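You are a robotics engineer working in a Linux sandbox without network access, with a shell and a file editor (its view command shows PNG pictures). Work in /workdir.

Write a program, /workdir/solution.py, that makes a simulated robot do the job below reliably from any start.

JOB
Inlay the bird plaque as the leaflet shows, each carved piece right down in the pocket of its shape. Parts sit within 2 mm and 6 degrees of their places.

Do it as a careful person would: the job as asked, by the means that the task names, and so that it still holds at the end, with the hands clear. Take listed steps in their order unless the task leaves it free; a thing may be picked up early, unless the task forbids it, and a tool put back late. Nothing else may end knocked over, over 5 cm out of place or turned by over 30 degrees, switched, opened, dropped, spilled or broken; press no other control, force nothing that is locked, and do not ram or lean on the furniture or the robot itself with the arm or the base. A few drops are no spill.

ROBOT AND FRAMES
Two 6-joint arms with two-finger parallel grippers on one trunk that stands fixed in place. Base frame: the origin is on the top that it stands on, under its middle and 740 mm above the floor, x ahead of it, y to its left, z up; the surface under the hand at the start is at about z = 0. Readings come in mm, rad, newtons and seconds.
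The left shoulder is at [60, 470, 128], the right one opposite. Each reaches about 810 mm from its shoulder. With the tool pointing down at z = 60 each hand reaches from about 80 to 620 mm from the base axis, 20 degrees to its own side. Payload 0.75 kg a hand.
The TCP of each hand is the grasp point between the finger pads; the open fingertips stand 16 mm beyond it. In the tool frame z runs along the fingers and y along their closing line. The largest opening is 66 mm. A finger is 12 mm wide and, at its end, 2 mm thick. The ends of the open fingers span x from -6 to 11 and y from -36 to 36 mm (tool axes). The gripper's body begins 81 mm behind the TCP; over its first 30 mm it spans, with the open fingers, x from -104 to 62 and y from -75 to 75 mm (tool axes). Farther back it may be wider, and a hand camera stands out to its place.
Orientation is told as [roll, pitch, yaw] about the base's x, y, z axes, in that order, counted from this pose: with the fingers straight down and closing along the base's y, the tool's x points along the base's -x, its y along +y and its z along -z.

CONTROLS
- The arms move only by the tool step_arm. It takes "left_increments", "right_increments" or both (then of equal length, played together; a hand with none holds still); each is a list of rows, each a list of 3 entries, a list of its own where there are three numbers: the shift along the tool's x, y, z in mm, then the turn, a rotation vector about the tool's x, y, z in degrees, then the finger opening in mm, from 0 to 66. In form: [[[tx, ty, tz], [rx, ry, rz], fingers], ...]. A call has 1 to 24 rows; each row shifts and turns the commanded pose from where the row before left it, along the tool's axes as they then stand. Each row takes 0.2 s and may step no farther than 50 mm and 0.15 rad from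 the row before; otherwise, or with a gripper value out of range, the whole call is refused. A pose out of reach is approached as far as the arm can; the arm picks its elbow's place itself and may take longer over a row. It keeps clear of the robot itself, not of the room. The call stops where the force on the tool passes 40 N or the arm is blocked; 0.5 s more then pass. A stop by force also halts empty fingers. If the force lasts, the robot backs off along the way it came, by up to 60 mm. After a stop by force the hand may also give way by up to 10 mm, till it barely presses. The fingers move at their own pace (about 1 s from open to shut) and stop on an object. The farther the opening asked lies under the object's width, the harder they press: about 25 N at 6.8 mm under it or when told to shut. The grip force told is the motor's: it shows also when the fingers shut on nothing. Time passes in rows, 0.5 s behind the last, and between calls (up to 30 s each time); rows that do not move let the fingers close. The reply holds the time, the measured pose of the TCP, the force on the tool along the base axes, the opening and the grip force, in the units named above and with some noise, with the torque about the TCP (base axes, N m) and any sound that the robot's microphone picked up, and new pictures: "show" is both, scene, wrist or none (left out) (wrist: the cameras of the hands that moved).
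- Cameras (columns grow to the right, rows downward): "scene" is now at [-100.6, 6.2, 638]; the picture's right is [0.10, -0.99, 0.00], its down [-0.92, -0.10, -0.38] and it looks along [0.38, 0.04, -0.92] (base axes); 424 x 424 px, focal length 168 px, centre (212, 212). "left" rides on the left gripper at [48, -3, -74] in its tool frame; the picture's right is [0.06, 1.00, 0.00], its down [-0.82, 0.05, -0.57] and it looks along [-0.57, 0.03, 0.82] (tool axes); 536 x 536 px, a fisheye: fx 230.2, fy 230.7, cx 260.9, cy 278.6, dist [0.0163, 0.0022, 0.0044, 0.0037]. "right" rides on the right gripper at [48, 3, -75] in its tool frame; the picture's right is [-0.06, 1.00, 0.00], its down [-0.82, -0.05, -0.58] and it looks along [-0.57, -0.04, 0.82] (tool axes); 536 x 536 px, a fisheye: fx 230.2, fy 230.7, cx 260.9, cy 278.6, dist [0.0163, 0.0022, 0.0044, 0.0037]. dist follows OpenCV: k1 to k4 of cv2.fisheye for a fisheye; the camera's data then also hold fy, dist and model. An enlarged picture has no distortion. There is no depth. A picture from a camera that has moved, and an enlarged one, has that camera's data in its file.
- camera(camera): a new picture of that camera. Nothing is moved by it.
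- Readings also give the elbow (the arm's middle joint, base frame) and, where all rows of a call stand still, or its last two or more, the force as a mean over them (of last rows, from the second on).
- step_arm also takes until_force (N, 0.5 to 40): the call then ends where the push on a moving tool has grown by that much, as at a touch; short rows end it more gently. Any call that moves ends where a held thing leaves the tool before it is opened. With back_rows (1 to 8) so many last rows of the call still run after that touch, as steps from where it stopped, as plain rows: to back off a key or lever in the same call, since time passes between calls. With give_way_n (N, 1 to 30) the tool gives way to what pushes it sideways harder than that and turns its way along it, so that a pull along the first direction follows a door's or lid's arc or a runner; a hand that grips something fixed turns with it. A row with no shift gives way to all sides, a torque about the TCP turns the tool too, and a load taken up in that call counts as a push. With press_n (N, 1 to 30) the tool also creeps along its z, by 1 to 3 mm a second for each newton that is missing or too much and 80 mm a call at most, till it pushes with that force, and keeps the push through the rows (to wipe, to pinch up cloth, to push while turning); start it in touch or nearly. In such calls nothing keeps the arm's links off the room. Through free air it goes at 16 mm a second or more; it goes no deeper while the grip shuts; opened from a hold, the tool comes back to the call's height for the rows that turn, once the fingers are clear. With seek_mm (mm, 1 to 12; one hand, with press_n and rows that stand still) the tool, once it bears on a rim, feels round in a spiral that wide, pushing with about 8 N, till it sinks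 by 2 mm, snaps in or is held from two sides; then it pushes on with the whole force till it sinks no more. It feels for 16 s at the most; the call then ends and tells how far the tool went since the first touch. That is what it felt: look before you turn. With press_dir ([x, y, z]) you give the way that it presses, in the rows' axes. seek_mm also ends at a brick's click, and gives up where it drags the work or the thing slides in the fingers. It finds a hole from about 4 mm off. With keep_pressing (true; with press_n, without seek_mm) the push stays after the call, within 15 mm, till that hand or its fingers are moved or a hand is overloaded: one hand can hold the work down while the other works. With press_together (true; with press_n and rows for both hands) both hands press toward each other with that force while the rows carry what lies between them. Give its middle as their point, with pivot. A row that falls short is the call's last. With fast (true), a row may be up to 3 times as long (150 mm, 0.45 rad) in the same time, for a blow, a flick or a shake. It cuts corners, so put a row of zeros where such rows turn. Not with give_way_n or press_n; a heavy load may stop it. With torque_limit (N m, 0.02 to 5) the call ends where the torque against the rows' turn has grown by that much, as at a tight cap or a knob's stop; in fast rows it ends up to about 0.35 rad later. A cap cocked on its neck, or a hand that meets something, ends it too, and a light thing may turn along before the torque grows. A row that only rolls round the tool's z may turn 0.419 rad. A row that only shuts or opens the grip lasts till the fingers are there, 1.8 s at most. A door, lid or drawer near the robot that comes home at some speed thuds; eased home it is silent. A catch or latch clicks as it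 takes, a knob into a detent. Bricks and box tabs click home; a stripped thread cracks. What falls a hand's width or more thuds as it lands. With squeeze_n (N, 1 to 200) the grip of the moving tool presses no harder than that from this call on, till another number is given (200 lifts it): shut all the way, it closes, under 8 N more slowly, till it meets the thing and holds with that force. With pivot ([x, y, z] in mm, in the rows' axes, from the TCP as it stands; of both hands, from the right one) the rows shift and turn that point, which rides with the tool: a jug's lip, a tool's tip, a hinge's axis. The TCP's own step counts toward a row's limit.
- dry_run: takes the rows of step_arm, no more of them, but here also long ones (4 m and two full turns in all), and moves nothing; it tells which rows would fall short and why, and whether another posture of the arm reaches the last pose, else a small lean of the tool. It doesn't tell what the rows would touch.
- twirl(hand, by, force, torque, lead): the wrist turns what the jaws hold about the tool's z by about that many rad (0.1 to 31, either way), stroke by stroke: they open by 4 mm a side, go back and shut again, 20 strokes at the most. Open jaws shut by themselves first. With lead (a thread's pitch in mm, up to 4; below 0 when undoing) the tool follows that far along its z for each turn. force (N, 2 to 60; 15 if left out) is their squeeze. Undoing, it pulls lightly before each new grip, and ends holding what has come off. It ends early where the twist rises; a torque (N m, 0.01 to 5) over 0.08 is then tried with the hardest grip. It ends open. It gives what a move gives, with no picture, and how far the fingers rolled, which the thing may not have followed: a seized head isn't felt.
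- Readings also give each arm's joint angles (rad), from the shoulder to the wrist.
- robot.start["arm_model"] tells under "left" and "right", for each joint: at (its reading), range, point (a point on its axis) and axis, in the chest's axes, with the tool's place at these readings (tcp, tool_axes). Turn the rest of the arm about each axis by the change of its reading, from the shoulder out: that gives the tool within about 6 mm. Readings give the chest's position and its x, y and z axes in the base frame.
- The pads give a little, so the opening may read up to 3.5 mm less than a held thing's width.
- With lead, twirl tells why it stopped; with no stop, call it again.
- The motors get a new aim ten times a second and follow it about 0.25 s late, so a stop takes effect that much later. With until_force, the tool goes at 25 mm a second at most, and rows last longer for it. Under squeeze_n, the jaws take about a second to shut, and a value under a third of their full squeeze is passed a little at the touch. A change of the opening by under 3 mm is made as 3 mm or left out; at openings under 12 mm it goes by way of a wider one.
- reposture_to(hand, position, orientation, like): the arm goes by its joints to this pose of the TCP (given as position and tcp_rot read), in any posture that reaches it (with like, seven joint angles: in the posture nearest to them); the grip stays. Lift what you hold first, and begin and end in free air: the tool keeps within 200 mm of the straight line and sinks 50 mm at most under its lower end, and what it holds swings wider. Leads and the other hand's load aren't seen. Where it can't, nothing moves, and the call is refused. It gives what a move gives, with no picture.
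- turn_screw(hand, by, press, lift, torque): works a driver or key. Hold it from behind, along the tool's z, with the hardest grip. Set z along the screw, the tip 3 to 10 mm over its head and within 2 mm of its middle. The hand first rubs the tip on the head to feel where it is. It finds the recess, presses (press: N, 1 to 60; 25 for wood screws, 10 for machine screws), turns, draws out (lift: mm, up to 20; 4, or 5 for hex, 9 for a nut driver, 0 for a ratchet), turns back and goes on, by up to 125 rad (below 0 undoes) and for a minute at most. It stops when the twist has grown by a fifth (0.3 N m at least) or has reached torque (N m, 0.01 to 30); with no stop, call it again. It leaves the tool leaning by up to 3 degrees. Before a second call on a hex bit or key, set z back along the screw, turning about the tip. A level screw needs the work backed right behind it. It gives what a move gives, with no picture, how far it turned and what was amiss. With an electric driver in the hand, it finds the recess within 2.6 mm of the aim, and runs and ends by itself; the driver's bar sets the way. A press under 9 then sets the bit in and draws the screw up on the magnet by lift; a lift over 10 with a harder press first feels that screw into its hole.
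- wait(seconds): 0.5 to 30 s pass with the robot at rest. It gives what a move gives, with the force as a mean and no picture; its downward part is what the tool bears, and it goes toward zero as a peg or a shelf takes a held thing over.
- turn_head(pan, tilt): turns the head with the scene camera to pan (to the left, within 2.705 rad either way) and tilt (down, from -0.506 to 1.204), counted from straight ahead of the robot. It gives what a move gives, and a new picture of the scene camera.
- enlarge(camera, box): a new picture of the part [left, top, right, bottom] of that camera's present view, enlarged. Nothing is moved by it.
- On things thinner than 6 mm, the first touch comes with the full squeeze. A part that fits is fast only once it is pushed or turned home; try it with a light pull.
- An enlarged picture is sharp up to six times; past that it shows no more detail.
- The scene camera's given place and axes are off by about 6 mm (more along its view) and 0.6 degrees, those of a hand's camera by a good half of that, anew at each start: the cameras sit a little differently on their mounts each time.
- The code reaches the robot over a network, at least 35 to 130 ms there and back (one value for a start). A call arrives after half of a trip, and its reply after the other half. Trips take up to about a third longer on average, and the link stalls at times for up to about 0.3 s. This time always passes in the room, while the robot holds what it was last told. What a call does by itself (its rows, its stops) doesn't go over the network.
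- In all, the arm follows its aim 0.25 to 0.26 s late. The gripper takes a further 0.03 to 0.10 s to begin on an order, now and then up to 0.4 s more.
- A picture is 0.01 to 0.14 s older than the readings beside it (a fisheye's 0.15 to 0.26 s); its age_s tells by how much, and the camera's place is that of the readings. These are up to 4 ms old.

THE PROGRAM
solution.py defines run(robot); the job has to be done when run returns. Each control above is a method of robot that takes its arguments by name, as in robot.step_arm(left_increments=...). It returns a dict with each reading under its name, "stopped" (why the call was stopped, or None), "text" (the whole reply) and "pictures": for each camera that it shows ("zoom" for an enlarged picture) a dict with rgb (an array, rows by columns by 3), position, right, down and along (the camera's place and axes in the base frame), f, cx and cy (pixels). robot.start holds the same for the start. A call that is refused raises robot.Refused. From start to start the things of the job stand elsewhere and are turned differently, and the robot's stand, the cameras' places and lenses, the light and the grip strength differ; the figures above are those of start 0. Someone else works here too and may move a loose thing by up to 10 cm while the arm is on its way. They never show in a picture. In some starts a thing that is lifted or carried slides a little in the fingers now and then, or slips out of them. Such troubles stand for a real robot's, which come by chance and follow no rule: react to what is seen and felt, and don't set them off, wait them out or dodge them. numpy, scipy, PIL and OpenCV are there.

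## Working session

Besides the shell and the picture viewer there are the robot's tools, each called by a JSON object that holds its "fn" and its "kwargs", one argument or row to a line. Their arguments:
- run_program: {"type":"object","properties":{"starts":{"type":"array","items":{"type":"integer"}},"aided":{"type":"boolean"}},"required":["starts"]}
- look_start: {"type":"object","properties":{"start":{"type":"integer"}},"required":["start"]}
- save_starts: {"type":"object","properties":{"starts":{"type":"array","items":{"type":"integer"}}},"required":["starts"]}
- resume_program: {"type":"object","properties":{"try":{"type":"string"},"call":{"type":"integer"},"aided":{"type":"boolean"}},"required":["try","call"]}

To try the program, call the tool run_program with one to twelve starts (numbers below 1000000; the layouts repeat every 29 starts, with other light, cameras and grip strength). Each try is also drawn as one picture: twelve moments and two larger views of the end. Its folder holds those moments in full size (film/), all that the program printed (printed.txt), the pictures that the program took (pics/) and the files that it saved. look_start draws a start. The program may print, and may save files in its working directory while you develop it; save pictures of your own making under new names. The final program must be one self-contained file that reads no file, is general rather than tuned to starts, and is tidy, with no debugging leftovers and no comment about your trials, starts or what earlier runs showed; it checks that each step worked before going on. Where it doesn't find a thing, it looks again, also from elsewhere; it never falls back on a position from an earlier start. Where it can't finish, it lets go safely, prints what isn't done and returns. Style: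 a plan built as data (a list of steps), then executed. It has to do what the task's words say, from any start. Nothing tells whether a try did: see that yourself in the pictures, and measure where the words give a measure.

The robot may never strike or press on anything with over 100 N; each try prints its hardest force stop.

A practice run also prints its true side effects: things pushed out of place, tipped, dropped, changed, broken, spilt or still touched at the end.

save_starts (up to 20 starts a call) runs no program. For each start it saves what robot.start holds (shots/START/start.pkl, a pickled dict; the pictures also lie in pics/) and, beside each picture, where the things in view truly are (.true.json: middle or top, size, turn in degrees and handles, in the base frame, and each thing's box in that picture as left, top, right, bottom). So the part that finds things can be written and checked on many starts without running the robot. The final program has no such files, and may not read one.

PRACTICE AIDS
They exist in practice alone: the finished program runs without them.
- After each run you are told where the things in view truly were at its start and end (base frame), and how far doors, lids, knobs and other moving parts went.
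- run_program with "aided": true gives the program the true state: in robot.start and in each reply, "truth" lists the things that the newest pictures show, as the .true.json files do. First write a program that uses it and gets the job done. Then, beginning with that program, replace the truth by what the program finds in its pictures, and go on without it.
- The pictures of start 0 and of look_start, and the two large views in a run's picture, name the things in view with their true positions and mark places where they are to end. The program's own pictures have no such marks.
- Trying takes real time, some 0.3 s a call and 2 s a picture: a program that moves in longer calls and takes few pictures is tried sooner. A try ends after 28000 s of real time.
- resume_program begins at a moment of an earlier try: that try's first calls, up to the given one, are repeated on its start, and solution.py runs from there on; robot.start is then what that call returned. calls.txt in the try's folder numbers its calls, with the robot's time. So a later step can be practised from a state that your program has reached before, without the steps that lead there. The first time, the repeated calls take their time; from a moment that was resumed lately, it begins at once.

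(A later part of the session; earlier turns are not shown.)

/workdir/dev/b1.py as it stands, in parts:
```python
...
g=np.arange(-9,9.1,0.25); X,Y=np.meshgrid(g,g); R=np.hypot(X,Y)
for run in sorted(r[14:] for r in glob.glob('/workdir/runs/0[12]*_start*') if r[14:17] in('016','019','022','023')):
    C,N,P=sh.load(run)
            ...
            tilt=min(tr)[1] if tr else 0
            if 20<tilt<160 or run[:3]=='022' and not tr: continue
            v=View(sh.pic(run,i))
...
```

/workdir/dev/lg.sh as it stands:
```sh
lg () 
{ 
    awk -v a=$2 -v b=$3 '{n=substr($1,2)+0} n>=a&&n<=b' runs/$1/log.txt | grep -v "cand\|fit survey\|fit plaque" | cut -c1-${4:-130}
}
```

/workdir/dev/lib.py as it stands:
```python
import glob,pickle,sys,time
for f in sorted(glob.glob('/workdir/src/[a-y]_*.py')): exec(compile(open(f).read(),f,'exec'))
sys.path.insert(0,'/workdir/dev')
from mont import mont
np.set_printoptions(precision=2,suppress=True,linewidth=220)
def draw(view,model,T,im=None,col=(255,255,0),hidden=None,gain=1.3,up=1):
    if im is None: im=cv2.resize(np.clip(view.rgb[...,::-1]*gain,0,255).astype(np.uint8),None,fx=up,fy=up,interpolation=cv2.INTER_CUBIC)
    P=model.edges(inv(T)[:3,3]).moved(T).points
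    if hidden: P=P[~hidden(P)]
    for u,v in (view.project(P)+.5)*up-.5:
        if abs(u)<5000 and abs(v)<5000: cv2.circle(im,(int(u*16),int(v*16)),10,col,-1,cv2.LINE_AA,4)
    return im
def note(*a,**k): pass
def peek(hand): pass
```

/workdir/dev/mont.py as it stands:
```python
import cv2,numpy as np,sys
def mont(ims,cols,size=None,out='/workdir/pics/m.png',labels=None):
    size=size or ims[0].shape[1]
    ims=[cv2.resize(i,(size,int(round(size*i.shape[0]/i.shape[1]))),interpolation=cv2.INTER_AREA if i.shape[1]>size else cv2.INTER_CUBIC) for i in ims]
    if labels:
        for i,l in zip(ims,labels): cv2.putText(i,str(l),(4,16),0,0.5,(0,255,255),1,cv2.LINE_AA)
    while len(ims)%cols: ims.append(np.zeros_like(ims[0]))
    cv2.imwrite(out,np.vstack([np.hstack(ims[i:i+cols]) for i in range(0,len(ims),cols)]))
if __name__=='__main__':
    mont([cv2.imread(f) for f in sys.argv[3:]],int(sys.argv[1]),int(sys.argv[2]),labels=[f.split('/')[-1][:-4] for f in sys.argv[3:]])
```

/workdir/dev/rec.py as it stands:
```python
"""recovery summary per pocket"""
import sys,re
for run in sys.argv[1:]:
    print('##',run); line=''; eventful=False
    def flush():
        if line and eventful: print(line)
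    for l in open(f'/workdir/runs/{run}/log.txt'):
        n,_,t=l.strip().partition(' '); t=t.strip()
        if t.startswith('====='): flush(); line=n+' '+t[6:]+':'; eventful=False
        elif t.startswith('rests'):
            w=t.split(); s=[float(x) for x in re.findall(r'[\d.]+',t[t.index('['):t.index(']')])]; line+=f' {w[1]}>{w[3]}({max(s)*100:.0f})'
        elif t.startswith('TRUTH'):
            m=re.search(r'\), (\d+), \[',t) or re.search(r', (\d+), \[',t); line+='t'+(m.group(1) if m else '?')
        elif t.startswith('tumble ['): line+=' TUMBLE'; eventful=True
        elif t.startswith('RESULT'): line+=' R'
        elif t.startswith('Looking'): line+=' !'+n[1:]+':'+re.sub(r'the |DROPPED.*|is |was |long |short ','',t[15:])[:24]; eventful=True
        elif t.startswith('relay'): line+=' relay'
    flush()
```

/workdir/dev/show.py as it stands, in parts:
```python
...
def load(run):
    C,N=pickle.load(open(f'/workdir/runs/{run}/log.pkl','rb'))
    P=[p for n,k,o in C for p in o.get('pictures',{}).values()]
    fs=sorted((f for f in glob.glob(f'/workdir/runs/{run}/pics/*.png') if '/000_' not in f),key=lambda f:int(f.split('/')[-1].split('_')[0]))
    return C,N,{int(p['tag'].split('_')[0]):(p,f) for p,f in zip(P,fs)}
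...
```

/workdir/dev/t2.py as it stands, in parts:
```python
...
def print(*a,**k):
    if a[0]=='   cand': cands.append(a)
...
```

{"fn": "run_program", "kwargs": {
  "starts": [2,5,8,9,11,12],
  "aided": true
}}

```text
start 2: the program ran to its end; ended at 2399 s after 1452 calls; force stops 0; side effects: none; picture: runs/024_start2/film.png
truly, at the start (base frame, mm): walnut plaque middle [351.0, 16.0, 12.0], turned -74.0 degrees; bird body middle [401.0, 350.0, 16.0], turned -102.0 degrees; bird wing middle [411.0, 246.0, 15.0], turned -65.0 degrees; bird tail middle [325.0, 234.0, 16.0], turned -125.0 degrees; branch middle [281.0, 351.0, 15.0], turned -80.0 degrees; long leaf middle [401.0, -187.0, 15.0], turned -90.0 degrees; long leaf middle [400.0, -263.0, 15.0], turned -105.0 degrees; long leaf middle [400.0, -340.0, 15.0], turned -150.0 degrees; short leaf middle [296.0, -188.0, 15.0], turned -120.0 degrees; short leaf middle [296.0, -263.0, 15.0], turned -80.0 degrees; short leaf middle [296.0, -338.0, 15.0], turned -25.0 degrees; berry middle [160.0, 355.0, 9.0], turned 99.0 degrees; berry middle [260.0, 215.0, 15.0], turned -90.0 degrees; bird tray middle [355.0, 305.0, 8.0], turned -90.0 degrees; leaf tray middle [355.0, -265.0, 8.0], turned -90.0 degrees; leaflet middle [600.0, 20.0, 133.0], turned -90.0 degrees
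truly, at the end (base frame, mm): walnut plaque middle [349.0, 17.0, 12.0], turned -73.0 degrees; bird body middle [404.0, 166.0, 21.0], turned -109.0 degrees; bird wing middle [411.0, 246.0, 15.0], turned -65.0 degrees; bird tail middle [311.0, -20.0, 28.0], turned -73.0 degrees; branch middle [301.0, 39.0, 27.0], turned -81.0 degrees; long leaf middle [347.0, 87.0, 27.0], turned -58.0 degrees; long leaf middle [328.0, -63.0, 27.0], turned 147.0 degrees; long leaf middle [427.0, -24.0, 27.0], turned -108.0 degrees; short leaf middle [400.0, 102.0, 27.0], turned -40.0 degrees; short leaf middle [377.0, -47.0, 27.0], turned -153.0 degrees; short leaf middle [289.0, -148.0, 20.0], turned 104.0 degrees; berry middle [271.0, 6.0, 27.0], turned 148.0 degrees; berry middle [429.0, 21.0, 27.0], turned -74.0 degrees; bird tray middle [355.0, 305.0, 8.0], turned -90.0 degrees; leaf tray middle [343.0, -263.0, 8.0], turned -91.0 degrees; duster middle [321.0, -521.0, 19.0], its own corners [[269.0, -541.0, 7.0], [227.0, -470.0, 1.0], [317.0, -547.0, 44.0], [369.0, -599.0, 1.0]], 21% lying open
#1452 Not done: body, wing, lower short leaf

start 5: the program ran to its end; ended at 1164 s after 942 calls; force stops 0; side effects: none; picture: runs/024_start5/film.png
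truly, at the start (base frame, mm): walnut plaque middle [363.0, 9.0, 12.0], turned -83.0 degrees; bird body middle [401.0, 350.0, 16.0], turned -102.0 degrees; bird wing middle [411.0, 246.0, 15.0], turned -65.0 degrees; bird tail middle [325.0, 234.0, 16.0], turned -125.0 degrees; branch middle [281.0, 351.0, 15.0], turned -80.0 degrees; long leaf middle [401.0, -187.0, 15.0], turned -90.0 degrees; long leaf middle [400.0, -263.0, 15.0], turned -105.0 degrees; long leaf middle [400.0, -340.0, 15.0], turned -150.0 degrees; short leaf middle [296.0, -188.0, 15.0], turned -120.0 degrees; short leaf middle [296.0, -263.0, 15.0], turned -80.0 degrees; short leaf middle [296.0, -338.0, 15.0], turned -25.0 degrees; berry middle [251.0, 257.0, 15.0], turned -61.0 degrees; berry middle [260.0, 215.0, 15.0], turned -90.0 degrees; leaf tray middle [355.0, -265.0, 8.0], turned -90.0 degrees; bird tray middle [355.0, 305.0, 8.0], turned -90.0 degrees; leaflet middle [616.0, 43.0, 133.0], turned -89.0 degrees
truly, at the end (base frame, mm): walnut plaque middle [363.0, 8.0, 12.0], turned -83.0 degrees; bird body middle [377.0, 18.0, 28.0], turned -83.0 degrees; bird wing middle [369.0, 9.0, 41.0], turned -83.0 degrees; bird tail middle [319.0, -21.0, 28.0], turned -84.0 degrees; branch middle [320.0, 38.0, 27.0], turned -91.0 degrees; long leaf middle [373.0, 78.0, 27.0], turned -68.0 degrees; long leaf middle [329.0, -67.0, 27.0], turned 137.0 degrees; long leaf middle [432.0, -47.0, 27.0], turned -118.0 degrees; short leaf middle [427.0, 82.0, 27.0], turned -49.0 degrees; short leaf middle [281.0, 66.0, 27.0], turned 42.0 degrees; short leaf middle [379.0, -60.0, 27.0], turned -163.0 degrees; berry middle [284.0, 11.0, 27.0], turned -117.0 degrees; berry middle [443.0, -2.0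, 27.0], turned -157.0 degrees; bird tray middle [357.0, 306.0, 8.0], turned -90.0 degrees; leaf tray middle [356.0, -265.0, 8.0], turned -90.0 degrees; duster middle [321.0, -521.0, 19.0], its own corners [[269.0, -541.0, 7.0], [227.0, -470.0, 1.0], [317.0, -547.0, 44.0], [369.0, -599.0, 1.0]], 21% lying open
#942 Done: every piece is inlaid.

start 8: the program ran to its end; ended at 1229 s after 951 calls; force stops 0; side effects: none; picture: runs/024_start8/film.png
truly, at the start (base frame, mm): walnut plaque middle [347.0, 35.0, 12.0], turned 173.0 degrees; bird body middle [401.0, 350.0, 16.0], turned -102.0 degrees; bird wing middle [411.0, 245.0, 15.0], turned -65.0 degrees; bird tail middle [325.0, 234.0, 16.0], turned -125.0 degrees; branch middle [282.0, 351.0, 15.0], turned -80.0 degrees; long leaf middle [401.0, -187.0, 15.0], turned -90.0 degrees; long leaf middle [400.0, -264.0, 15.0], turned -105.0 degrees; long leaf middle [400.0, -340.0, 15.0], turned -150.0 degrees; short leaf middle [296.0, -188.0, 15.0], turned -120.0 degrees; short leaf middle [296.0, -263.0, 15.0], turned -80.0 degrees; short leaf middle [296.0, -338.0, 15.0], turned -25.0 degrees; berry middle [227.0, 351.0, 15.0], turned 4.0 degrees; berry middle [260.0, 215.0, 15.0], turned -90.0 degrees; leaf tray middle [355.0, -265.0, 8.0], turned -90.0 degrees; bird tray middle [355.0, 305.0, 8.0], turned -90.0 degrees; leaflet middle [617.0, 32.0, 133.0], turned -91.0 degrees
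truly, at the end (base frame, mm): walnut plaque middle [346.0, 33.0, 12.0], turned 172.0 degrees; bird body middle [351.0, 17.0, 28.0], turned 173.0 degrees; bird wing middle [344.0, 27.0, 41.0], turned 173.0 degrees; bird tail middle [329.0, 84.0, 28.0], turned 172.0 degrees; branch middle [386.0, 68.0, 27.0], turned 164.0 degrees; long leaf middle [410.0, 5.0, 27.0], turned -172.0 degrees; long leaf middle [282.0, 85.0, 27.0], turned 32.0 degrees; long leaf middle [274.0, -20.0, 27.0], turned 137.0 degrees; short leaf middle [401.0, -48.0, 27.0], turned -153.0 degrees; short leaf middle [422.0, 98.0, 27.0], turned -62.0 degrees; short leaf middle [276.0, 35.0, 27.0], turned 92.0 degrees; berry middle [315.0, -41.0, 27.0], turned 117.0 degrees; berry middle [368.0, 109.0, 27.0], turned 86.0 degrees; leaf tray middle [357.0, -265.0, 8.0], turned -90.0 degrees; bird tray middle [355.0, 305.0, 8.0], turned -90.0 degrees; duster middle [321.0, -521.0, 19.0], its own corners [[269.0, -541.0, 7.0], [227.0, -470.0, 1.0], [316.0, -547.0, 44.0], [369.0, -599.0, 1.0]], 21% lying open
#951 Done: every piece is inlaid.

start 9: the program ran to its end; ended at 1165 s after 949 calls; force stops 0; side effects: none; picture: runs/024_start9/film.png
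truly, at the start (base frame, mm): walnut plaque middle [361.0, 44.0, 12.0], turned -91.0 degrees; bird body middle [401.0, 350.0, 16.0], turned -102.0 degrees; bird wing middle [411.0, 246.0, 15.0], turned -65.0 degrees; bird tail middle [325.0, 234.0, 16.0], turned -125.0 degrees; branch middle [281.0, 351.0, 15.0], turned -80.0 degrees; long leaf middle [401.0, -187.0, 15.0], turned -90.0 degrees; long leaf middle [400.0, -263.0, 15.0], turned -105.0 degrees; long leaf middle [400.0, -340.0, 15.0], turned -150.0 degrees; short leaf middle [296.0, -188.0, 15.0], turned -120.0 degrees; short leaf middle [296.0, -263.0, 15.0], turned -80.0 degrees; short leaf middle [296.0, -338.0, 15.0], turned -25.0 degrees; berry middle [197.0, 276.0, 9.0], turned -160.0 degrees; berry middle [260.0, 215.0, 15.0], turned -90.0 degrees; leaf tray middle [355.0, -265.0, 8.0], turned -90.0 degrees; bird tray middle [355.0, 305.0, 8.0], turned -90.0 degrees; leaflet middle [612.0, -8.0, 133.0], turned -90.0 degrees
truly, at the end (base frame, mm): walnut plaque middle [361.0, 44.0, 12.0], turned -91.0 degrees; bird body middle [376.0, 52.0, 28.0], turned -91.0 degrees; bird wing middle [367.0, 44.0, 41.0], turned -91.0 degrees; bird tail middle [313.0, 21.0, 28.0], turned -91.0 degrees; branch middle [321.0, 79.0, 27.0], turned -99.0 degrees; long leaf middle [380.0, 111.0, 27.0], turned -75.0 degrees; long leaf middle [422.0, -20.0, 27.0], turned -126.0 degrees; long leaf middle [317.0, -25.0, 27.0], turned 129.0 degrees; short leaf middle [435.0, 110.0, 27.0], turned -56.0 degrees; short leaf middle [288.0, 113.0, 27.0], turned 34.0 degrees; short leaf middle [367.0, -25.0, 27.0], turned -171.0 degrees; berry middle [438.0, 23.0, 27.0], turned -41.0 degrees; berry middle [283.0, 58.0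, 27.0], turned -7.0 degrees; bird tray middle [355.0, 305.0, 8.0], turned -90.0 degrees; leaf tray middle [355.0, -265.0, 8.0], turned -90.0 degrees; duster middle [321.0, -521.0, 19.0], its own corners [[269.0, -541.0, 7.0], [227.0, -470.0, 1.0], [317.0, -547.0, 44.0], [369.0, -599.0, 1.0]], 21% lying open
#949 Done: every piece is inlaid.

start 11: the program ran to its end; ended at 1581 s after 1220 calls; force stops 0; side effects: none; picture: runs/024_start11/film.png
truly, at the start (base frame, mm): walnut plaque middle [281.0, 27.0, 12.0], turned -95.0 degrees; bird body middle [401.0, 350.0, 16.0], turned -102.0 degrees; bird wing middle [411.0, 245.0, 15.0], turned -65.0 degrees; bird tail middle [325.0, 234.0, 16.0], turned -125.0 degrees; branch middle [282.0, 351.0, 15.0], turned -80.0 degrees; long leaf middle [401.0, -187.0, 15.0], turned -90.0 degrees; long leaf middle [400.0, -264.0, 15.0], turned -105.0 degrees; long leaf middle [400.0, -340.0, 15.0], turned -150.0 degrees; short leaf middle [296.0, -188.0, 15.0], turned -120.0 degrees; short leaf middle [296.0, -263.0, 15.0], turned -80.0 degrees; short leaf middle [296.0, -338.0, 15.0], turned -25.0 degrees; berry middle [161.0, 271.0, 9.0], turned -16.0 degrees; berry middle [260.0, 215.0, 15.0], turned -90.0 degrees; bird tray middle [355.0, 305.0, 8.0], turned -90.0 degrees; leaf tray middle [355.0, -265.0, 8.0], turned -90.0 degrees; leaflet middle [612.0, 13.0, 133.0], turned -93.0 degrees
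truly, at the end (base frame, mm): walnut plaque middle [281.0, 27.0, 12.0], turned -95.0 degrees; bird body middle [297.0, 34.0, 28.0], turned -95.0 degrees; bird wing middle [288.0, 26.0, 41.0], turned -95.0 degrees; bird tail middle [233.0, 8.0, 28.0], turned -95.0 degrees; branch middle [245.0, 66.0, 27.0], turned -104.0 degrees; long leaf middle [306.0, 93.0, 27.0], turned -80.0 degrees; long leaf middle [233.0, -38.0, 27.0], turned 125.0 degrees; long leaf middle [338.0, -41.0, 27.0], turned -130.0 degrees; short leaf middle [361.0, 86.0, 27.0], turned -60.0 degrees; short leaf middle [214.0, 101.0, 27.0], turned 30.0 degrees; short leaf middle [283.0, -42.0, 27.0], turned -175.0 degrees; berry middle [357.0, 0.0, 27.0], turned -157.0 degrees; berry middle [205.0, 47.0, 27.0], turned -77.0 degrees; bird tray middle [355.0, 306.0, 8.0], turned -90.0 degrees; leaf tray middle [357.0, -265.0, 8.0], turned -90.0 degrees; duster middle [321.0, -521.0, 19.0], its own corners [[269.0, -541.0, 7.0], [227.0, -470.0, 1.0], [316.0, -547.0, 44.0], [369.0, -599.0, 1.0]], 21% lying open
#1220 Done: every piece is inlaid.

start 12: the program ran to its end; ended at 1355 s after 1095 calls; force stops 1, the hardest at 50 N; side effects: none; picture: runs/024_start12/film.png
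truly, at the start (base frame, mm): walnut plaque middle [348.0, 20.0, 12.0], turned -86.0 degrees; bird body middle [401.0, 350.0, 16.0], turned -102.0 degrees; bird wing middle [411.0, 246.0, 15.0], turned -65.0 degrees; bird tail middle [325.0, 234.0, 16.0], turned -125.0 degrees; branch middle [281.0, 351.0, 15.0], turned -80.0 degrees; long leaf middle [401.0, -187.0, 15.0], turned -90.0 degrees; long leaf middle [400.0, -263.0, 15.0], turned -105.0 degrees; long leaf middle [400.0, -340.0, 15.0], turned -150.0 degrees; short leaf middle [296.0, -188.0, 15.0], turned -120.0 degrees; short leaf middle [296.0, -263.0, 15.0], turned -80.0 degrees; short leaf middle [296.0, -338.0, 15.0], turned -25.0 degrees; berry middle [225.0, 327.0, 15.0], turned -112.0 degrees; berry middle [260.0, 215.0, 15.0], turned -90.0 degrees; bird tray middle [355.0, 305.0, 8.0], turned -90.0 degrees; leaf tray middle [355.0, -265.0, 8.0], turned -90.0 degrees; leaflet middle [607.0, 28.0, 133.0], turned -91.0 degrees
truly, at the end (base frame, mm): walnut plaque middle [348.0, 20.0, 12.0], turned -86.0 degrees; bird body middle [362.0, 29.0, 28.0], turned -86.0 degrees; bird wing middle [354.0, 20.0, 41.0], turned -86.0 degrees; bird tail middle [302.0, -7.0, 28.0], turned -87.0 degrees; branch middle [306.0, 52.0, 27.0], turned -94.0 degrees; long leaf middle [310.0, -53.0, 27.0], turned 134.0 degrees; long leaf middle [362.0, 88.0, 27.0], turned -71.0 degrees; long leaf middle [414.0, -39.0, 27.0], turned -121.0 degrees; short leaf middle [417.0, 91.0, 27.0], turned -53.0 degrees; short leaf middle [270.0, 82.0, 27.0], turned 39.0 degrees; short leaf middle [360.0, -48.0, 27.0], turned -166.0 degrees; berry middle [270.0, 27.0, 27.0], turned -2.0 degrees; berry middle [428.0, 4.0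, 27.0], turned -154.0 degrees; bird tray middle [351.0, 307.0, 8.0], turned -90.0 degrees; leaf tray middle [355.0, -266.0, 8.0], turned -90.0 degrees; duster middle [321.0, -521.0, 19.0], its own corners [[269.0, -541.0, 7.0], [227.0, -470.0, 1.0], [317.0, -547.0, 45.0], [369.0, -599.0, 1.0]], 21% lying open
#1095 Done: every piece is inlaid.
```

```bash
cd /workdir; python3 dev/rec.py 024_start2 024_start5 024_start8 024_start9 024_start11 024_start12 | cut -c1-520; grep -h STOP runs/024_*/log.txt | grep -v "left the tool" | cut -c1-160
```

```text
## 024_start2
#33 body: 0>0(95)t0 !49: 7>0(95)t32 0>0(91)t32 !64:hand stopped at body. 7>0(97)t32 0>0(92)t32 !80:hand stopped at body. 7>0(93)t32 0>0(93)t32 !98:hand stopped at body. 7>0(93)t32 0>0(89)t32 !114:hand stopped at body. 7>0(96)t32 0>0(92)t32 !132:hand stopped at body. 7>0(95)t32 0>0(89)t32 !147:hand stopped at body. 7>0(96)t32 0>0(90)t32 !165:hand stopped at body. 7>0(96)t32 0>0(88)t32 !181:hand stopped at body. 7>0(95)t32 0>0(92)t32 !199:hand stopped at body. 7>0(95)t32 0>0(89)t32 !215:hand stopped at body. 7>0(94)t
#268 wing: !274:body not inlaid. !277:body not inlaid. !280:body not inlaid. !283:body not inlaid. !286:body not inlaid. !289:body not inlaid. !292:body not inlaid. !295:body not inlaid. !298:body not inlaid. !301:body not inlaid. !304:body not inlaid. !307:body not inlaid. !310:body not inlaid. !313:body not inlaid.
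#313 tail: 0>0(99)t0 TUMBLE 2>2(79)t90 2>4(82)t90 4>4(85)t90 relay 4>3(87)t90 3>3(86)t90 TUMBLE 0>1(94)t180 1>1(100)t180 TUMBLE 5>5(99)t90 TUMBLE 0>0(95)t0 R
#517 left long leaf: 0>0(88)t0 !536: 0>0(97)t0 R
#612 upper long leaf: 0>0(90)t0 !627: 0>0(97)t0 R
#668 lower long leaf: 4>4(91)t90 !683: 4>4(85)t90 TUMBLE 0>0(89)t0 R
#836 lower short leaf: 0>0(87)t0 !849: 0>3(75)t71t71 !858:leaf not where it was.t71 !865:leaf not where it was.t71 !872:leaf not where it was. !891:no leaf to be seen. !896:leaf out of reach. !913:no leaf to be seen. !932:no leaf to be seen. !951:no leaf to be seen. !970:no leaf to be seen. !989:no leaf to be seen. !1004:leaf out of reach. !1023:no leaf to be seen. !1042:no leaf to be seen.
#1042 upper berry: 0>0(82)t0 !1060:t180 !1067:berry not where it was. 0>1(83)t180 1>1(87)t180 TUMBLE !1101:hand stopped on its way. !1105:left hand cannot get out !1109:left hand cannot get out 0>2(82)t90 2>2(87)t90 TUMBLE 0>0(89)t180 R
#1275 body: 2>3(72)t37 3>0(88)t37 0>0(81)t37 !1292:hand stopped at body. !1312:no body to be seen.t36 !1325:body not where it was. !1344:no body to be seen.
#1344 wing: !1349:body not inlaid. !1352:body not inlaid. !1355:body not inlaid. !1358:body not inlaid.
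#1367 lower short leaf: !1381:no leaf to be seen. !1400:no leaf to be seen. !1419:no leaf to be seen. !1438:no leaf to be seen.
## 024_start5
#33 body: 0>0(99)t0 !40:body not where it was. 0>0(100)t0 TUMBLE 3>0(97)t0 0>0(100)t0 R
#151 tail: 0>0(97)t0 TUMBLE !176:hand stopped on its way. !180:left hand cannot get out 5>5(88)t90 TUMBLE !214:hand stopped on its way. !218:left hand cannot get out 0>0(99)t0 R
#267 branch: 0>0(95)t0 TUMBLE 2>3(96)t90 3>3(97)t90 TUMBLE !315:hand stopped on its way. !319:left hand cannot get out 0>1(91)t180 1>1(98)t180 TUMBLE 3>3(93)t90 TUMBLE 0>3(89)t90 3>3(92)t90 TUMBLE 0>0(97)t0 R
#439 left long leaf: 0>0(88)t0 !455: 0>0(83)t0 R
#649 right short leaf: 0>0(99)t0 TUMBLE 0>0(94)t0 R
#725 lower short leaf: 5>5(89)t90 !739: 4>4(93)t90 TUMBLE 0>0(91)t0 R
#845 lower berry: 0>0(75)t0 TUMBLE 2>2(93)t90 TUMBLE 0>0(85)t0 R
## 024_start8
#77 wing: 0>0(92)t0 TUMBLE 5>5(95)t90 TUMBLE 0>0(97)t0 R
#171 tail: 0>0(96)t0 !186: 0>0(87)t0 R
#226 branch: 0>0(92)t0 !238: 0>0(91)t0 R
#324 upper long leaf: 0>0(95)t0 !336: 0>0(98)t0 R
#416 upper short leaf: 0>0(92)t0 !427: 0>0(96)t0 R
#491 right short leaf: 0>0(99)t0 TUMBLE 0>0(99)t0 R
#550 lower short leaf: 5>2(96)t90 2>2(94)t90 TUMBLE 0>1(89)t180 1>1(90)t180 TUMBLE 5>5(93)t90 TUMBLE 0>0(93)t0 R
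#660 upper berry: 0>0(89)t0 TUMBLE 0>0(95)t0 R
#762 lower berry: 2>2(81)t90 !773: 2>2(83)t90 TUMBLE 0>1(87)t? 1>1(89)t? TUMBLE 2>2(84)t90 TUMBLE !855:hand stopped on its way. !859:left hand cannot get out !863:left hand cannot get out 2>2(89)t90 TUMBLE 0>0(84)t0 R
## 024_start9
#33 body: 0>0(95)t0 TUMBLE 3>2(100)t90 2>2(100)t90 TUMBLE 0>0(97)t0 R
#127 wing: 0>0(99)t0 !142: 0>0(97)t0 R
#186 tail: 0>2(84)t0 2>0(98)t0 0>0(91)t0 TUMBLE 3>3(90)t90 TUMBLE 0>0(98)t0 R
#390 upper long leaf: 0>0(99)t0 !407: 0>0(92)t0 R
#469 lower long leaf: 4>3(88)t90 3>3(87)t90 relay 3>3(83)t90 relay 3>3(95)t90 TUMBLE 0>0(96)t0 0>0(94)t0 R
#595 upper short leaf: 0>0(98)t0 TUMBLE 0>0(97)t0 relay 0>0(95)t0 R
#733 lower short leaf: 3>3(90)t90 !748: 0>0(97)t0 R
#795 upper berry: 0>0(89)t0 TUMBLE 0>0(84)t0 R
#858 lower berry: 2>2(80)t90 relay 2>2(88)t90 TUMBLE 0>0(91)t0 R
## 024_start11
#33 body:t0 !37:body not where it was. 0>0(94)t0 !55: 4>4(90)t90 4>4(100)t90 TUMBLE 0>0(94)t0 R
#130 wing: 0>0(96)t0 !144: 4>4(83)t90 4>4(84)t90 TUMBLE 0>1(83)t180 1>1(91)t180 TUMBLE 5>1(86)t180 1>1(96)t180 TUMBLE 5>1(89)t180 1>1(87)t180 TUMBLE 3>1(84)t180 1>1(100)t180 TUMBLE 5>4(87)t90 4>4(89)t90 TUMBLE 0>0(99)t0 0>0(99)t0 R
#342 tail: 0>0(95)t0 TUMBLE 5>5(89)t90 5>5(91)t90 TUMBLE 0>5(92)t90 5>5(88)t90 TUMBLE 0>0(95)t0 R
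#450 branch: 0>0(91)t0 !466: 0>3(93)t90 3>3(87)t90 TUMBLE 0>3(86)t90 3>3(91)t90 TUMBLE 0>1(99)t180 1>1(95)t180 TUMBLE 2>3(96)t90 3>3(94)t90 TUMBLE 0>0(92)t0 0>0(94)t0 R
#810 right short leaf: 0>0(97)t0 TUMBLE 0>0(90)t0 R
#870 lower short leaf: 5>0(100)t0 0>0(99)t0 !883: 4>4(84)t90 TUMBLE 0>0(92)t0 R
#950 upper berry: 0>0(87)t0 TUMBLE 0>0(90)t0 R
#1022 lower berry: 2>2(82)t90 relay 2>2(91)t90 TUMBLE 0>2(76)t90 2>2(86)t90 relay 2>2(92)t90 TUMBLE 0>1(92)t180 1>1(90)t180 TUMBLE 2>2(87)t90 TUMBLE 0>0(98)t0 R
## 024_start12
#33 body: 0>0(100)t0 !50: 0>0(95)t0 R
#132 tail: 0>0(95)t0 TUMBLE 3>3(95)t90 TUMBLE 0>0(94)t0 R
#221 branch: 0>0(90)t0 TUMBLE 3>3(95)t90 TUMBLE 0>0(78)t90 !281:branch not between finge 3>3(90)t90 TUMBLE 0>0(94)t0 R
#348 left long leaf: 0>0(86)t0 !362: 0>0(88)t0 R
#411 upper long leaf: 0>0(100)t0 !425: 2>5(91)t90 5>5(93)t90 relay 5>5(87)t90 TUMBLE 0>1(90)t180 1>1(96)t180 TUMBLE 3>3(84)t90 TUMBLE 0>0(90)t0 R
#581 lower long leaf: 3>3(96)t90 relay 3>3(93)t90 TUMBLE 0>0(85)t0 R
#768 right short leaf: 0>0(98)t0 TUMBLE 0>0(99)t0 R
#827 lower short leaf: 5>5(91)t90 TUMBLE 0>0(90)t0 0>0(92)t0 R
#889 upper berry: 0>0(93)t0 !903: 0>0(86)t0 R
#954 lower berry: 0>0(93)t0 !968: 2>2(83)t90 !983:hand stopped at berry. 2>2(82)t90 relay 2>2(86)t90 TUMBLE 0>0(96)t0 R
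#89 STOP left None [ 1. -8.  2.]
#90 STOP left None [  7. -22.   6.]
#154 STOP left None [ -3. -22.   5.]
#177 STOP left None [ -1. -18.   8.]
#511 STOP right None [-6.  6.  2.]
#512 STOP right None [-2. 21.  5.]
#983 STOP left stopped in row 2 (left hand): the force on the tool passed its limit at 50 N (the readings are from after the stop); the commanded pose is now th
#1101 STOP left None [14. 40. -4.]
#1103 STOP left None [204. 264. 194.]
#1104 STOP left None [204. 262. 190.]
#1105 STOP left None [204. 262. 186.]
#1107 STOP left None [204. 261. 183.]
#1108 STOP left None [204. 259. 177.]
#1109 STOP left None [204. 257. 169.]
#1142 STOP left None [-4. -6. -9.]
#1143 STOP left None [ -7. -19.   5.]
#1292 STOP lag left [ 11.  13. -32.]
#176 STOP left None [11. 41. -5.]
#178 STOP left None [202. 267. 190.]
#179 STOP left None [202. 265. 182.]
#180 STOP left None [202. 264. 178.]
#214 STOP left None [ 12.  37. -22.]
#216 STOP left None [202. 263. 176.]
#217 STOP left None [202. 262. 173.]
#218 STOP left None [202. 262. 170.]
#315 STOP left None [ 12.  39. -18.]
#317 STOP left None [202. 262. 179.]
#318 STOP left None [202. 260. 175.]
#319 STOP left None [202. 260. 173.]
#855 STOP left None [-37.  10.   3.]
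#857 STOP left None [-44.  45. 194.]
#858 STOP left None [-43.  44. 189.]
#859 STOP left None [-42.  44. 187.]
#861 STOP left None [-41.  43. 182.]
#862 STOP left None [-40.  43. 180.]
#863 STOP left None [-40.  43. 178.]
#217 STOP left None [-5. -5. -1.]
#218 STOP left None [ -2. -20.   3.]
#240 STOP left None [-0. -7.  1.]
#241 STOP left None [ -1. -20.   5.]
```

```bash
cd /workdir && cat > /tmp/q.py <<'EOF'
exec(open('/workdir/dev/lib.py').read())
import re
def dump(run,a,b):
    C,N=pickle.load(open(f'/workdir/runs/{run}/log.pkl','rb'))
    for i in range(a,b+1):
        n,kw,o=C[i-1]
        if n!='step_arm': continue
        side='left' if 'left_increments' in kw else 'right'
        t=o['text']; m=re.search(r'[^\n]*out of reach[^\n]*',t)
        print(i,len(kw[side+'_increments']),o[side+'_position'],np.round(o[side+'_joint angles'],2),m and m[0][:330])
dump('024_start5',168,184); dump('024_start8',852,857); dump('024_start11',215,218)
EOF
python3 /tmp/q.py; python3 - <<'EOF'
import pickle
s=pickle.load(open('/workdir/shots/0/start.pkl','rb'))
print([j['range'] for j in s['arm_model']['left']['joints']] if 'joints' in s['arm_model']['left'] else s['arm_model']['left'])
EOF
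```

```text
168 2 [146.9, 94.5, 17.5] [ 1.5   0.84  0.    1.22 -0.32  1.93  1.25] None
169 2 [147.0, 94.6, 17.5] [ 1.5   0.84  0.    1.22 -0.32  1.93  1.26] None
170 2 [147.1, 94.1, 17.0] [ 1.5   0.84  0.    1.22 -0.32  1.93  1.26] None
171 3 [146.9, 85.0, 18.0] [ 1.49  0.87  0.    1.17 -0.31  1.95  1.25] None
172 3 [144.0, 77.2, 17.7] [ 1.5   0.89  0.    1.12 -0.31  1.97  1.25] None
173 3 [139.4, 69.3, 19.1] [ 1.51  0.92  0.    1.06 -0.31  2.01  1.25] None
174 3 [135.0, 55.8, 24.4] [ 1.52  0.97  0.    0.94 -0.32  2.08  1.23] None
175 5 [134.7, 57.8, 52.2] [ 1.52  0.94  0.    0.91 -0.33  2.16  1.2 ] None
176 13 [134.0, 56.4, 67.6] [ 1.52  0.92  0.    0.89 -0.34  2.19  1.19] left hand out of reach, approached as far as the arm can: row 2 (row 2: joint 5 at its end (1 is at the shoulder); short by 17.0 mm and 0.0 rad)
177 2 [133.9, 56.2, 67.9] [ 1.52  0.92  0.    0.89 -0.34  2.19  1.19] None
178 16 [134.2, 55.9, 76.9] [ 1.52  0.9   0.    0.9  -0.35  2.19  1.18] left hand out of reach, approached as far as the arm can: row 1 (row 1: joint 5 at its end (1 is at the shoulder); short by 9.0 mm and 0.0 rad)
179 17 [134.3, 58.2, 84.3] [ 1.52  0.88  0.    0.91 -0.35  2.2   1.18] left hand out of reach, approached as far as the arm can: row 1 (row 1: joint 5 at its end (1 is at the shoulder); short by 9.0 mm and 0.0 rad)
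180 19 [134.3, 58.8, 88.6] [ 1.52  0.87  0.    0.92 -0.35  2.19  1.18] left hand out of reach, approached as far as the arm can: row 1 (row 1: joint 5 at its end (1 is at the shoulder); short by 15.0 mm and 0.0 rad)
181 2 [134.3, 59.1, 88.7] [ 1.52  0.87  0.    0.92 -0.35  2.19  1.18] None
182 15 [342.0, 335.1, 266.7] [ 0.46 -0.16  0.    1.62 -0.02  1.66  0.05] None
852 3 [387.7, 293.7, 41.7] [ 0.43  0.81  0.    1.21  0.14  2.04 -1.4 ] None
853 3 [402.1, 290.8, 45.5] [ 0.42  0.86  0.    1.1   0.13  2.1  -1.39] None
854 5 [401.0, 291.9, 74.7] [ 0.42  0.83  0.    1.07  0.14  2.19 -1.38] None
855 20 [401.3, 292.0, 78.4] [ 0.42  0.82  0.    1.07  0.14  2.19 -1.38] left hand out of reach, approached as far as the arm can: row 1 (row 1: joint 5 at its end (1 is at the shoulder); short by 9.0 mm and 0.0 rad)
856 2 [401.6, 291.9, 79.5] [ 0.42  0.82  0.    1.07  0.14  2.19 -1.37] None
857 18 [401.1, 291.9, 85.3] [ 0.42  0.8   0.    1.08  0.14  2.19 -1.37] left hand out of reach, approached as far as the arm can: row 1 (row 1: joint 5 at its end (1 is at the shoulder); short by 9.0 mm and 0.0 rad)
215 11 [386.0, 350.3, 70.0] [-0.13  0.21  0.    2.18  1.04  1.18  2.42] None
216 5 [384.4, 350.9, 45.1] [-0.13  0.27  0.    2.2   1.07  1.13  2.34] None
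217 2 [384.3, 353.8, 41.1] [-0.13  0.28  0.    2.21  1.08  1.13  2.32] None
218 3 [385.1, 353.8, 42.2] [-0.13  0.28  0.    2.21  1.08  1.13  2.32] None
{'at': [0.90391, 0.30596, 0.0, 1.04406, 0.00122, 1.81514, 0.89745], 'range': [[-3.05433, 3.05433], [-1.81514, 1.22173], [0.0, 0.0], [0.03491, 3.10669], [-3.05433, 3.05433], [-1.8326, 2.19911], [-3.05433, 3.05433]], 'point': [[60.0, 470.0, -48.0], [60.0, 470.0, 0.0], [60.0, 470.0, 0.0], [151.0, 354.4, 268.2], [271.7, 201.0, 312.0], [332.1, 124.4, 333.9], [330.4, 126.2, 229.2]], 'axis': [[0.0, 0.0, -1.0], [0.7858, 0.6185, 0.0], [0.0, 0.0, 0.0], [0.7858, 0.6185, 0.0], [-0.6035, 0.7667, -0.219], [0.7859, 0.6183, -0.0011], [0.0155, -0.0179, 0.9997]], 'slides': [False, False, False, False, False, False, False], 'tcp': [329.0, 127.9, 134.2], 'tool_axes': [[-0.9999, 0.0058, 0.0148], [0.0061, 0.9998, 0.0178], [-0.0147, 0.0179, -0.9997]]}
```

```bash
cd /workdir && source dev/lg.sh; lg 024_start2 52 82 170| grep -v TRUTH; lg 024_start12 968 984 150 | grep -v TRUTH; grep -n "fit search" runs/024_start2/log.txt | awk '{print $1,$4,$5}' | cut -d: -f2 | awk '{n=substr($1,2)+0} n>850&&n<880||n>1060&&n<1160' | tr '\n' ' '
```

```text
#54 survey (array([353.,  14.]), -73) [array([355., 299.]), array([ 359., -263.])] [('berry', 0, [262.0, 210.0, 6.0], 0.76), ('berry', 0, [162.0, 347.0, 0.0], 0.74), ('wi
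#54 survey (array([353.,  14.]), -73) [array([355., 299.]), array([ 359., -263.])] [('berry', 0, [262.0, 210.0, 6.0], 0.76), ('berry', 0, [162.0, 347.0, 0.0], 0.74), ('wi
#54  grip left 115.7 0 width 49 at [405. 161.   0.] body 7
#56   fit search body 056_zoom 0.95 264
#56   rests 7 -> 0 [0.48, 0.47, 0.36, 0.36, 0.4, 0.45, 0.41, 0.95] tilt 31
#56   seen body [-4.69 -5.86 12.54 | -24.1 22.5 64.3]
#56  grip left 40.2 0 width 44 at [408. 167.  13.] body 0
#59   fit search body 059_zoom 0.91 164
#59   rests 0 -> 0 [0.91, 0.56, 0, 0, 0, 0, 0, 0] tilt 31
#59   seen body [0.24 0.12 0.79 | -0.5 -0.3 -0.1]
#64 Looking again: the hand was stopped at the body.
#70 survey (array([353.,  14.]), -73) [array([355., 299.]), array([ 359., -263.])] [('berry', 0, [262.0, 210.0, 6.0], 0.76), ('berry', 0, [162.0, 347.0, 0.0], 0.74), ('wi
#70 survey (array([353.,  14.]), -73) [array([355., 299.]), array([ 359., -263.])] [('berry', 0, [262.0, 210.0, 6.0], 0.76), ('berry', 0, [162.0, 347.0, 0.0], 0.74), ('wi
#70  grip left 117.5 0 width 49 at [405. 160.   0.] body 7
#72   fit search body 072_zoom 0.97 202
#72   rests 7 -> 0 [0.62, 0.6, 0.41, 0.43, 0.43, 0.42, 0.53, 0.97] tilt 32
#72   seen body [-4.30 -5.75 12.59 | -24.3 22.9 64.8]
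#72  grip left 43.8 0 width 44 at [409. 167.  13.] body 0
#75   fit search body 075_zoom 0.92 166
#75   rests 0 -> 0 [0.92, 0.52, 0, 0, 0, 0, 0, 0] tilt 32
#75   seen body [-0.20 -0.20 0.09 | -0.8 -0.2 -0.4]
#80 Looking again: the hand was stopped at the body.
#968 DROP lower berry
#968 Looking again: DROPPED lower berry.
#973 survey (array([342.,  17.]), -87) [array([346., 302.]), array([ 347., -266.])] [] Counter({'berry': 1})
#973 survey (array([342.,  17.]), -87) [array([346., 302.]), array([ 347., -266.])] [('berry', 2, [271.0, 412.0, 6.0], 0.6)] Counter()
#973  grip left 15.3 10 width 18 at [271. 412.   6.] berry 2
#975   fit search berry 975_zoom 0.83 43
#975   rests 2 -> 2 [0.5, 0.48, 0.83] tilt 4
#975   seen berry [-0.74 -4.05 1.05 | -2.4 -3.4 1.3]
#978   fit refit berry 978_zoom 0.74 49
#978   over grip [-0.14 -6.60 3.12 | -29.3 -2.1 -4.9]
#983 STOP left stopped in row 2 (left hand): the force on the tool passed its limit at 50 N (the readings are from after the stop); the commanded pose
#983 Looking again: the hand was stopped at the berry.
#856 short leaf #858 short leaf #865 short leaf #872 short leaf #1067 berry 1067_zoom #1074 berry 1074_zoom #1076 berry 1076_zoom #1116 berry 1116_zoom #1118 berry 1118_zoom #1147 berry 1147_zoom 
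```

```bash
cd /workdir && python3 dev/show.py 4 330 024_start2 56p 59p 856 865 1067 1147 024_start12 975 978; python3 - <<'EOF'
import pickle,numpy as np
C,N=pickle.load(open('/workdir/runs/024_start2/log.pkl','rb'))
for i in range(57,66):
    n,kw,o=C[i-1]
    if n=='step_arm': print(i,np.round(np.sum([r[0] for r in kw['left_increments']],0),1),o['left_position'],np.round(np.degrees(o['left_tcp_rot'])),o['left_contact_force'],o['left_gripper_width'])
EOF
```

```text
57 [ -0.2  -0.3 -31.7] [402.8, 167.7, 100.5] [ -22.   15. -139.] [-2.5, 3.0, -0.9] 65.9
58 [-3.  13.6 20.1] [405.5, 164.5, 79.4] [ -31.    6. -165.] [-0.4, -0.3, 1.3] 65.9
60 [-7.8 23.7 18.2] [403.4, 157.1, 55.1] [ -32.    5. -164.] [-4.3, 5.0, 6.8] 59.0
61 [0.6 2.9 3.4] [404.4, 156.0, 54.8] [ -32.    6. -164.] [-5.4, 6.6, 10.6] 58.6
62 [-1.5  0.9  5. ] [404.5, 155.9, 54.5] [ -32.    6. -164.] [-2.3, 1.4, 17.8] 58.0
63 [-1.   1.5  2.9] [404.5, 155.9, 54.5] [ -31.    6. -164.] [-2.0, 3.5, 19.8] 58.0
64 [-0.9  1.5  2.9] [404.6, 155.8, 54.4] [ -31.    6. -164.] [-3.5, 3.5, 22.0] 57.5
65 [  1.   -8.2 -13.4] [404.5, 156.5, 55.0] [ -31.    5. -164.] [0.0, 2.4, 7.9] 59.4
```

View /workdir/pics/m.png

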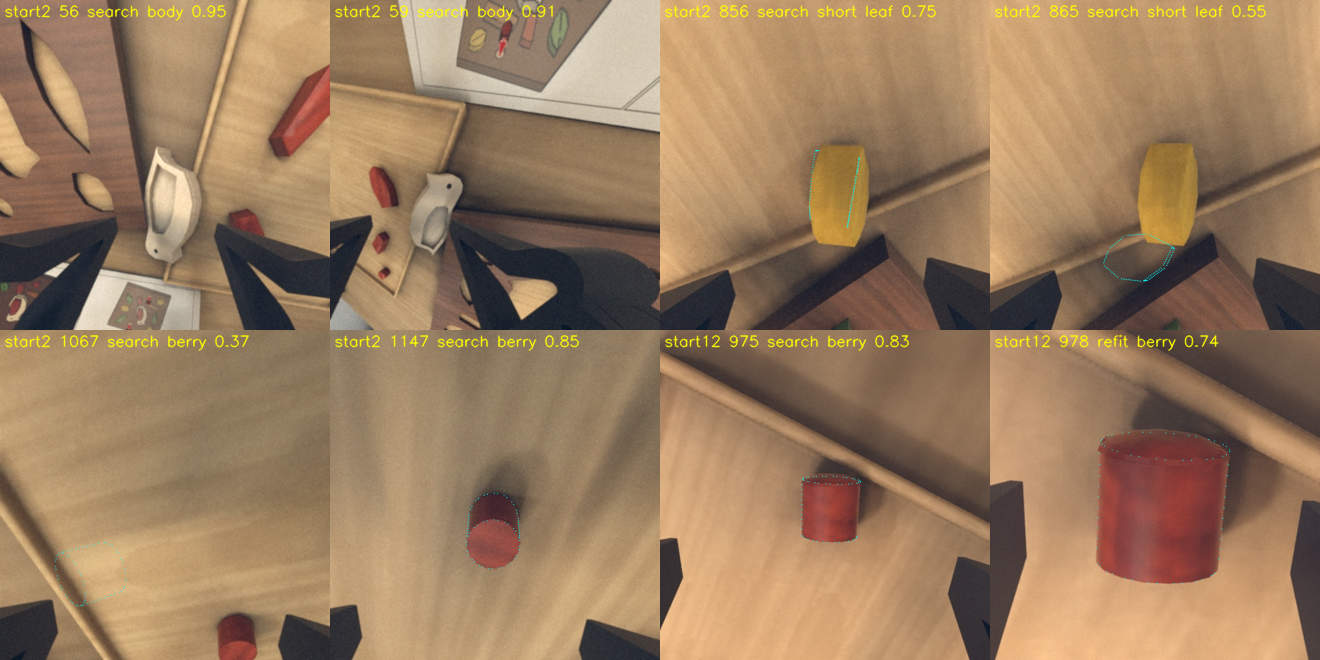

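```bash
cd /workdir && sed -i "s/in('016','019','022','023')/in('016','019','022','023','024')/; s/run\[:3\]=='022' and not tr/run[:3] in('022','024') and not tr/" dev/b1.py && python3 dev/b1.py && cat > /tmp/q.py <<'EOF'
import pickle,numpy as np,cv2
rows=pickle.load(open('/workdir/dev/berries.pkl','rb'))
g=np.arange(-9,9.1,0.25); X,Y=np.meshgrid(g,g); R=np.hypot(X,Y)
def feats(c,r0,s):
    M=R<r0
    blur=lambda a: cv2.GaussianBlur(a*M,(0,0),s*4)/np.maximum(cv2.GaussianBlur(M*1.0,(0,0),s*4),1e-6)
    L=np.log(c.astype(float)+3); r,gr=blur(L[...,0]),blur(L[...,1]+L[...,2])/2
    return np.sqrt(np.linalg.eigvalsh(np.cov(r[M],blur(L[...,1])[M]))[0]),np.sqrt(np.linalg.eigvalsh(np.cov(r[M],gr[M]))[0])
for r0,s in((7.3,1),(7.3,1.6),(6.5,1.3)):
  F=[feats(r[5],r0,s) for r in rows]
  for k in (0,1):
   for what,held in(('r',False),('s',False)):
    up=np.array([f[k] for f,r in zip(F,rows) if not r[4] and r[2]==what and r[3]==held]); dn=np.sort([f[k] for f,r in zip(F,rows) if r[4] and r[2]==what and r[3]==held])
    print(r0,s,k,what,len(up),(1000*np.sort(up)[:4]).round(),round(1000*np.median(up)),'down',(1000*dn).round().astype(int).tolist())
EOF
python3 /tmp/q.py
```

```text
597 45
7.3 1 0 r 170 [17. 18. 18. 20.] 34 down [2, 3, 3, 4, 5, 6, 6, 9, 10, 11, 12, 18, 18]
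7.3 1 0 s 99 [14. 16. 17. 19.] 28 down [4, 4, 4, 5, 5, 5, 7, 9, 10, 16, 17, 53]
7.3 1 1 r 170 [19. 20. 21. 22.] 37 down [3, 3, 3, 6, 6, 8, 8, 11, 13, 13, 20, 20, 23]
7.3 1 1 s 99 [16. 18. 21. 22.] 31 down [5, 6, 6, 6, 6, 7, 10, 11, 19, 19, 20, 55]
7.3 1.6 0 r 170 [13. 14. 15. 15.] 28 down [2, 2, 2, 3, 4, 5, 5, 7, 8, 9, 9, 15, 16]
7.3 1.6 0 s 99 [12. 12. 13. 15.] 22 down [3, 3, 3, 4, 4, 4, 5, 7, 8, 14, 15, 41]
7.3 1.6 1 r 170 [14. 16. 17. 17.] 31 down [2, 2, 2, 5, 5, 6, 7, 9, 11, 11, 15, 18, 19]
7.3 1.6 1 s 99 [13. 14. 16. 18.] 25 down [3, 4, 4, 5, 5, 6, 8, 9, 14, 16, 17, 42]
6.5 1.3 0 r 170 [12. 12. 13. 13.] 27 down [2, 2, 2, 3, 3, 4, 5, 7, 7, 7, 10, 14, 14]
6.5 1.3 0 s 99 [11. 12. 12. 13.] 19 down [3, 3, 4, 4, 4, 4, 5, 6, 7, 13, 14, 40]
6.5 1.3 1 r 170 [14. 14. 14. 15.] 30 down [2, 2, 3, 4, 5, 5, 7, 8, 9, 11, 15, 15, 18]
6.5 1.3 1 s 99 [12. 13. 14. 15.] 21 down [3, 4, 5, 5, 5, 6, 7, 8, 14, 15, 17, 42]
```

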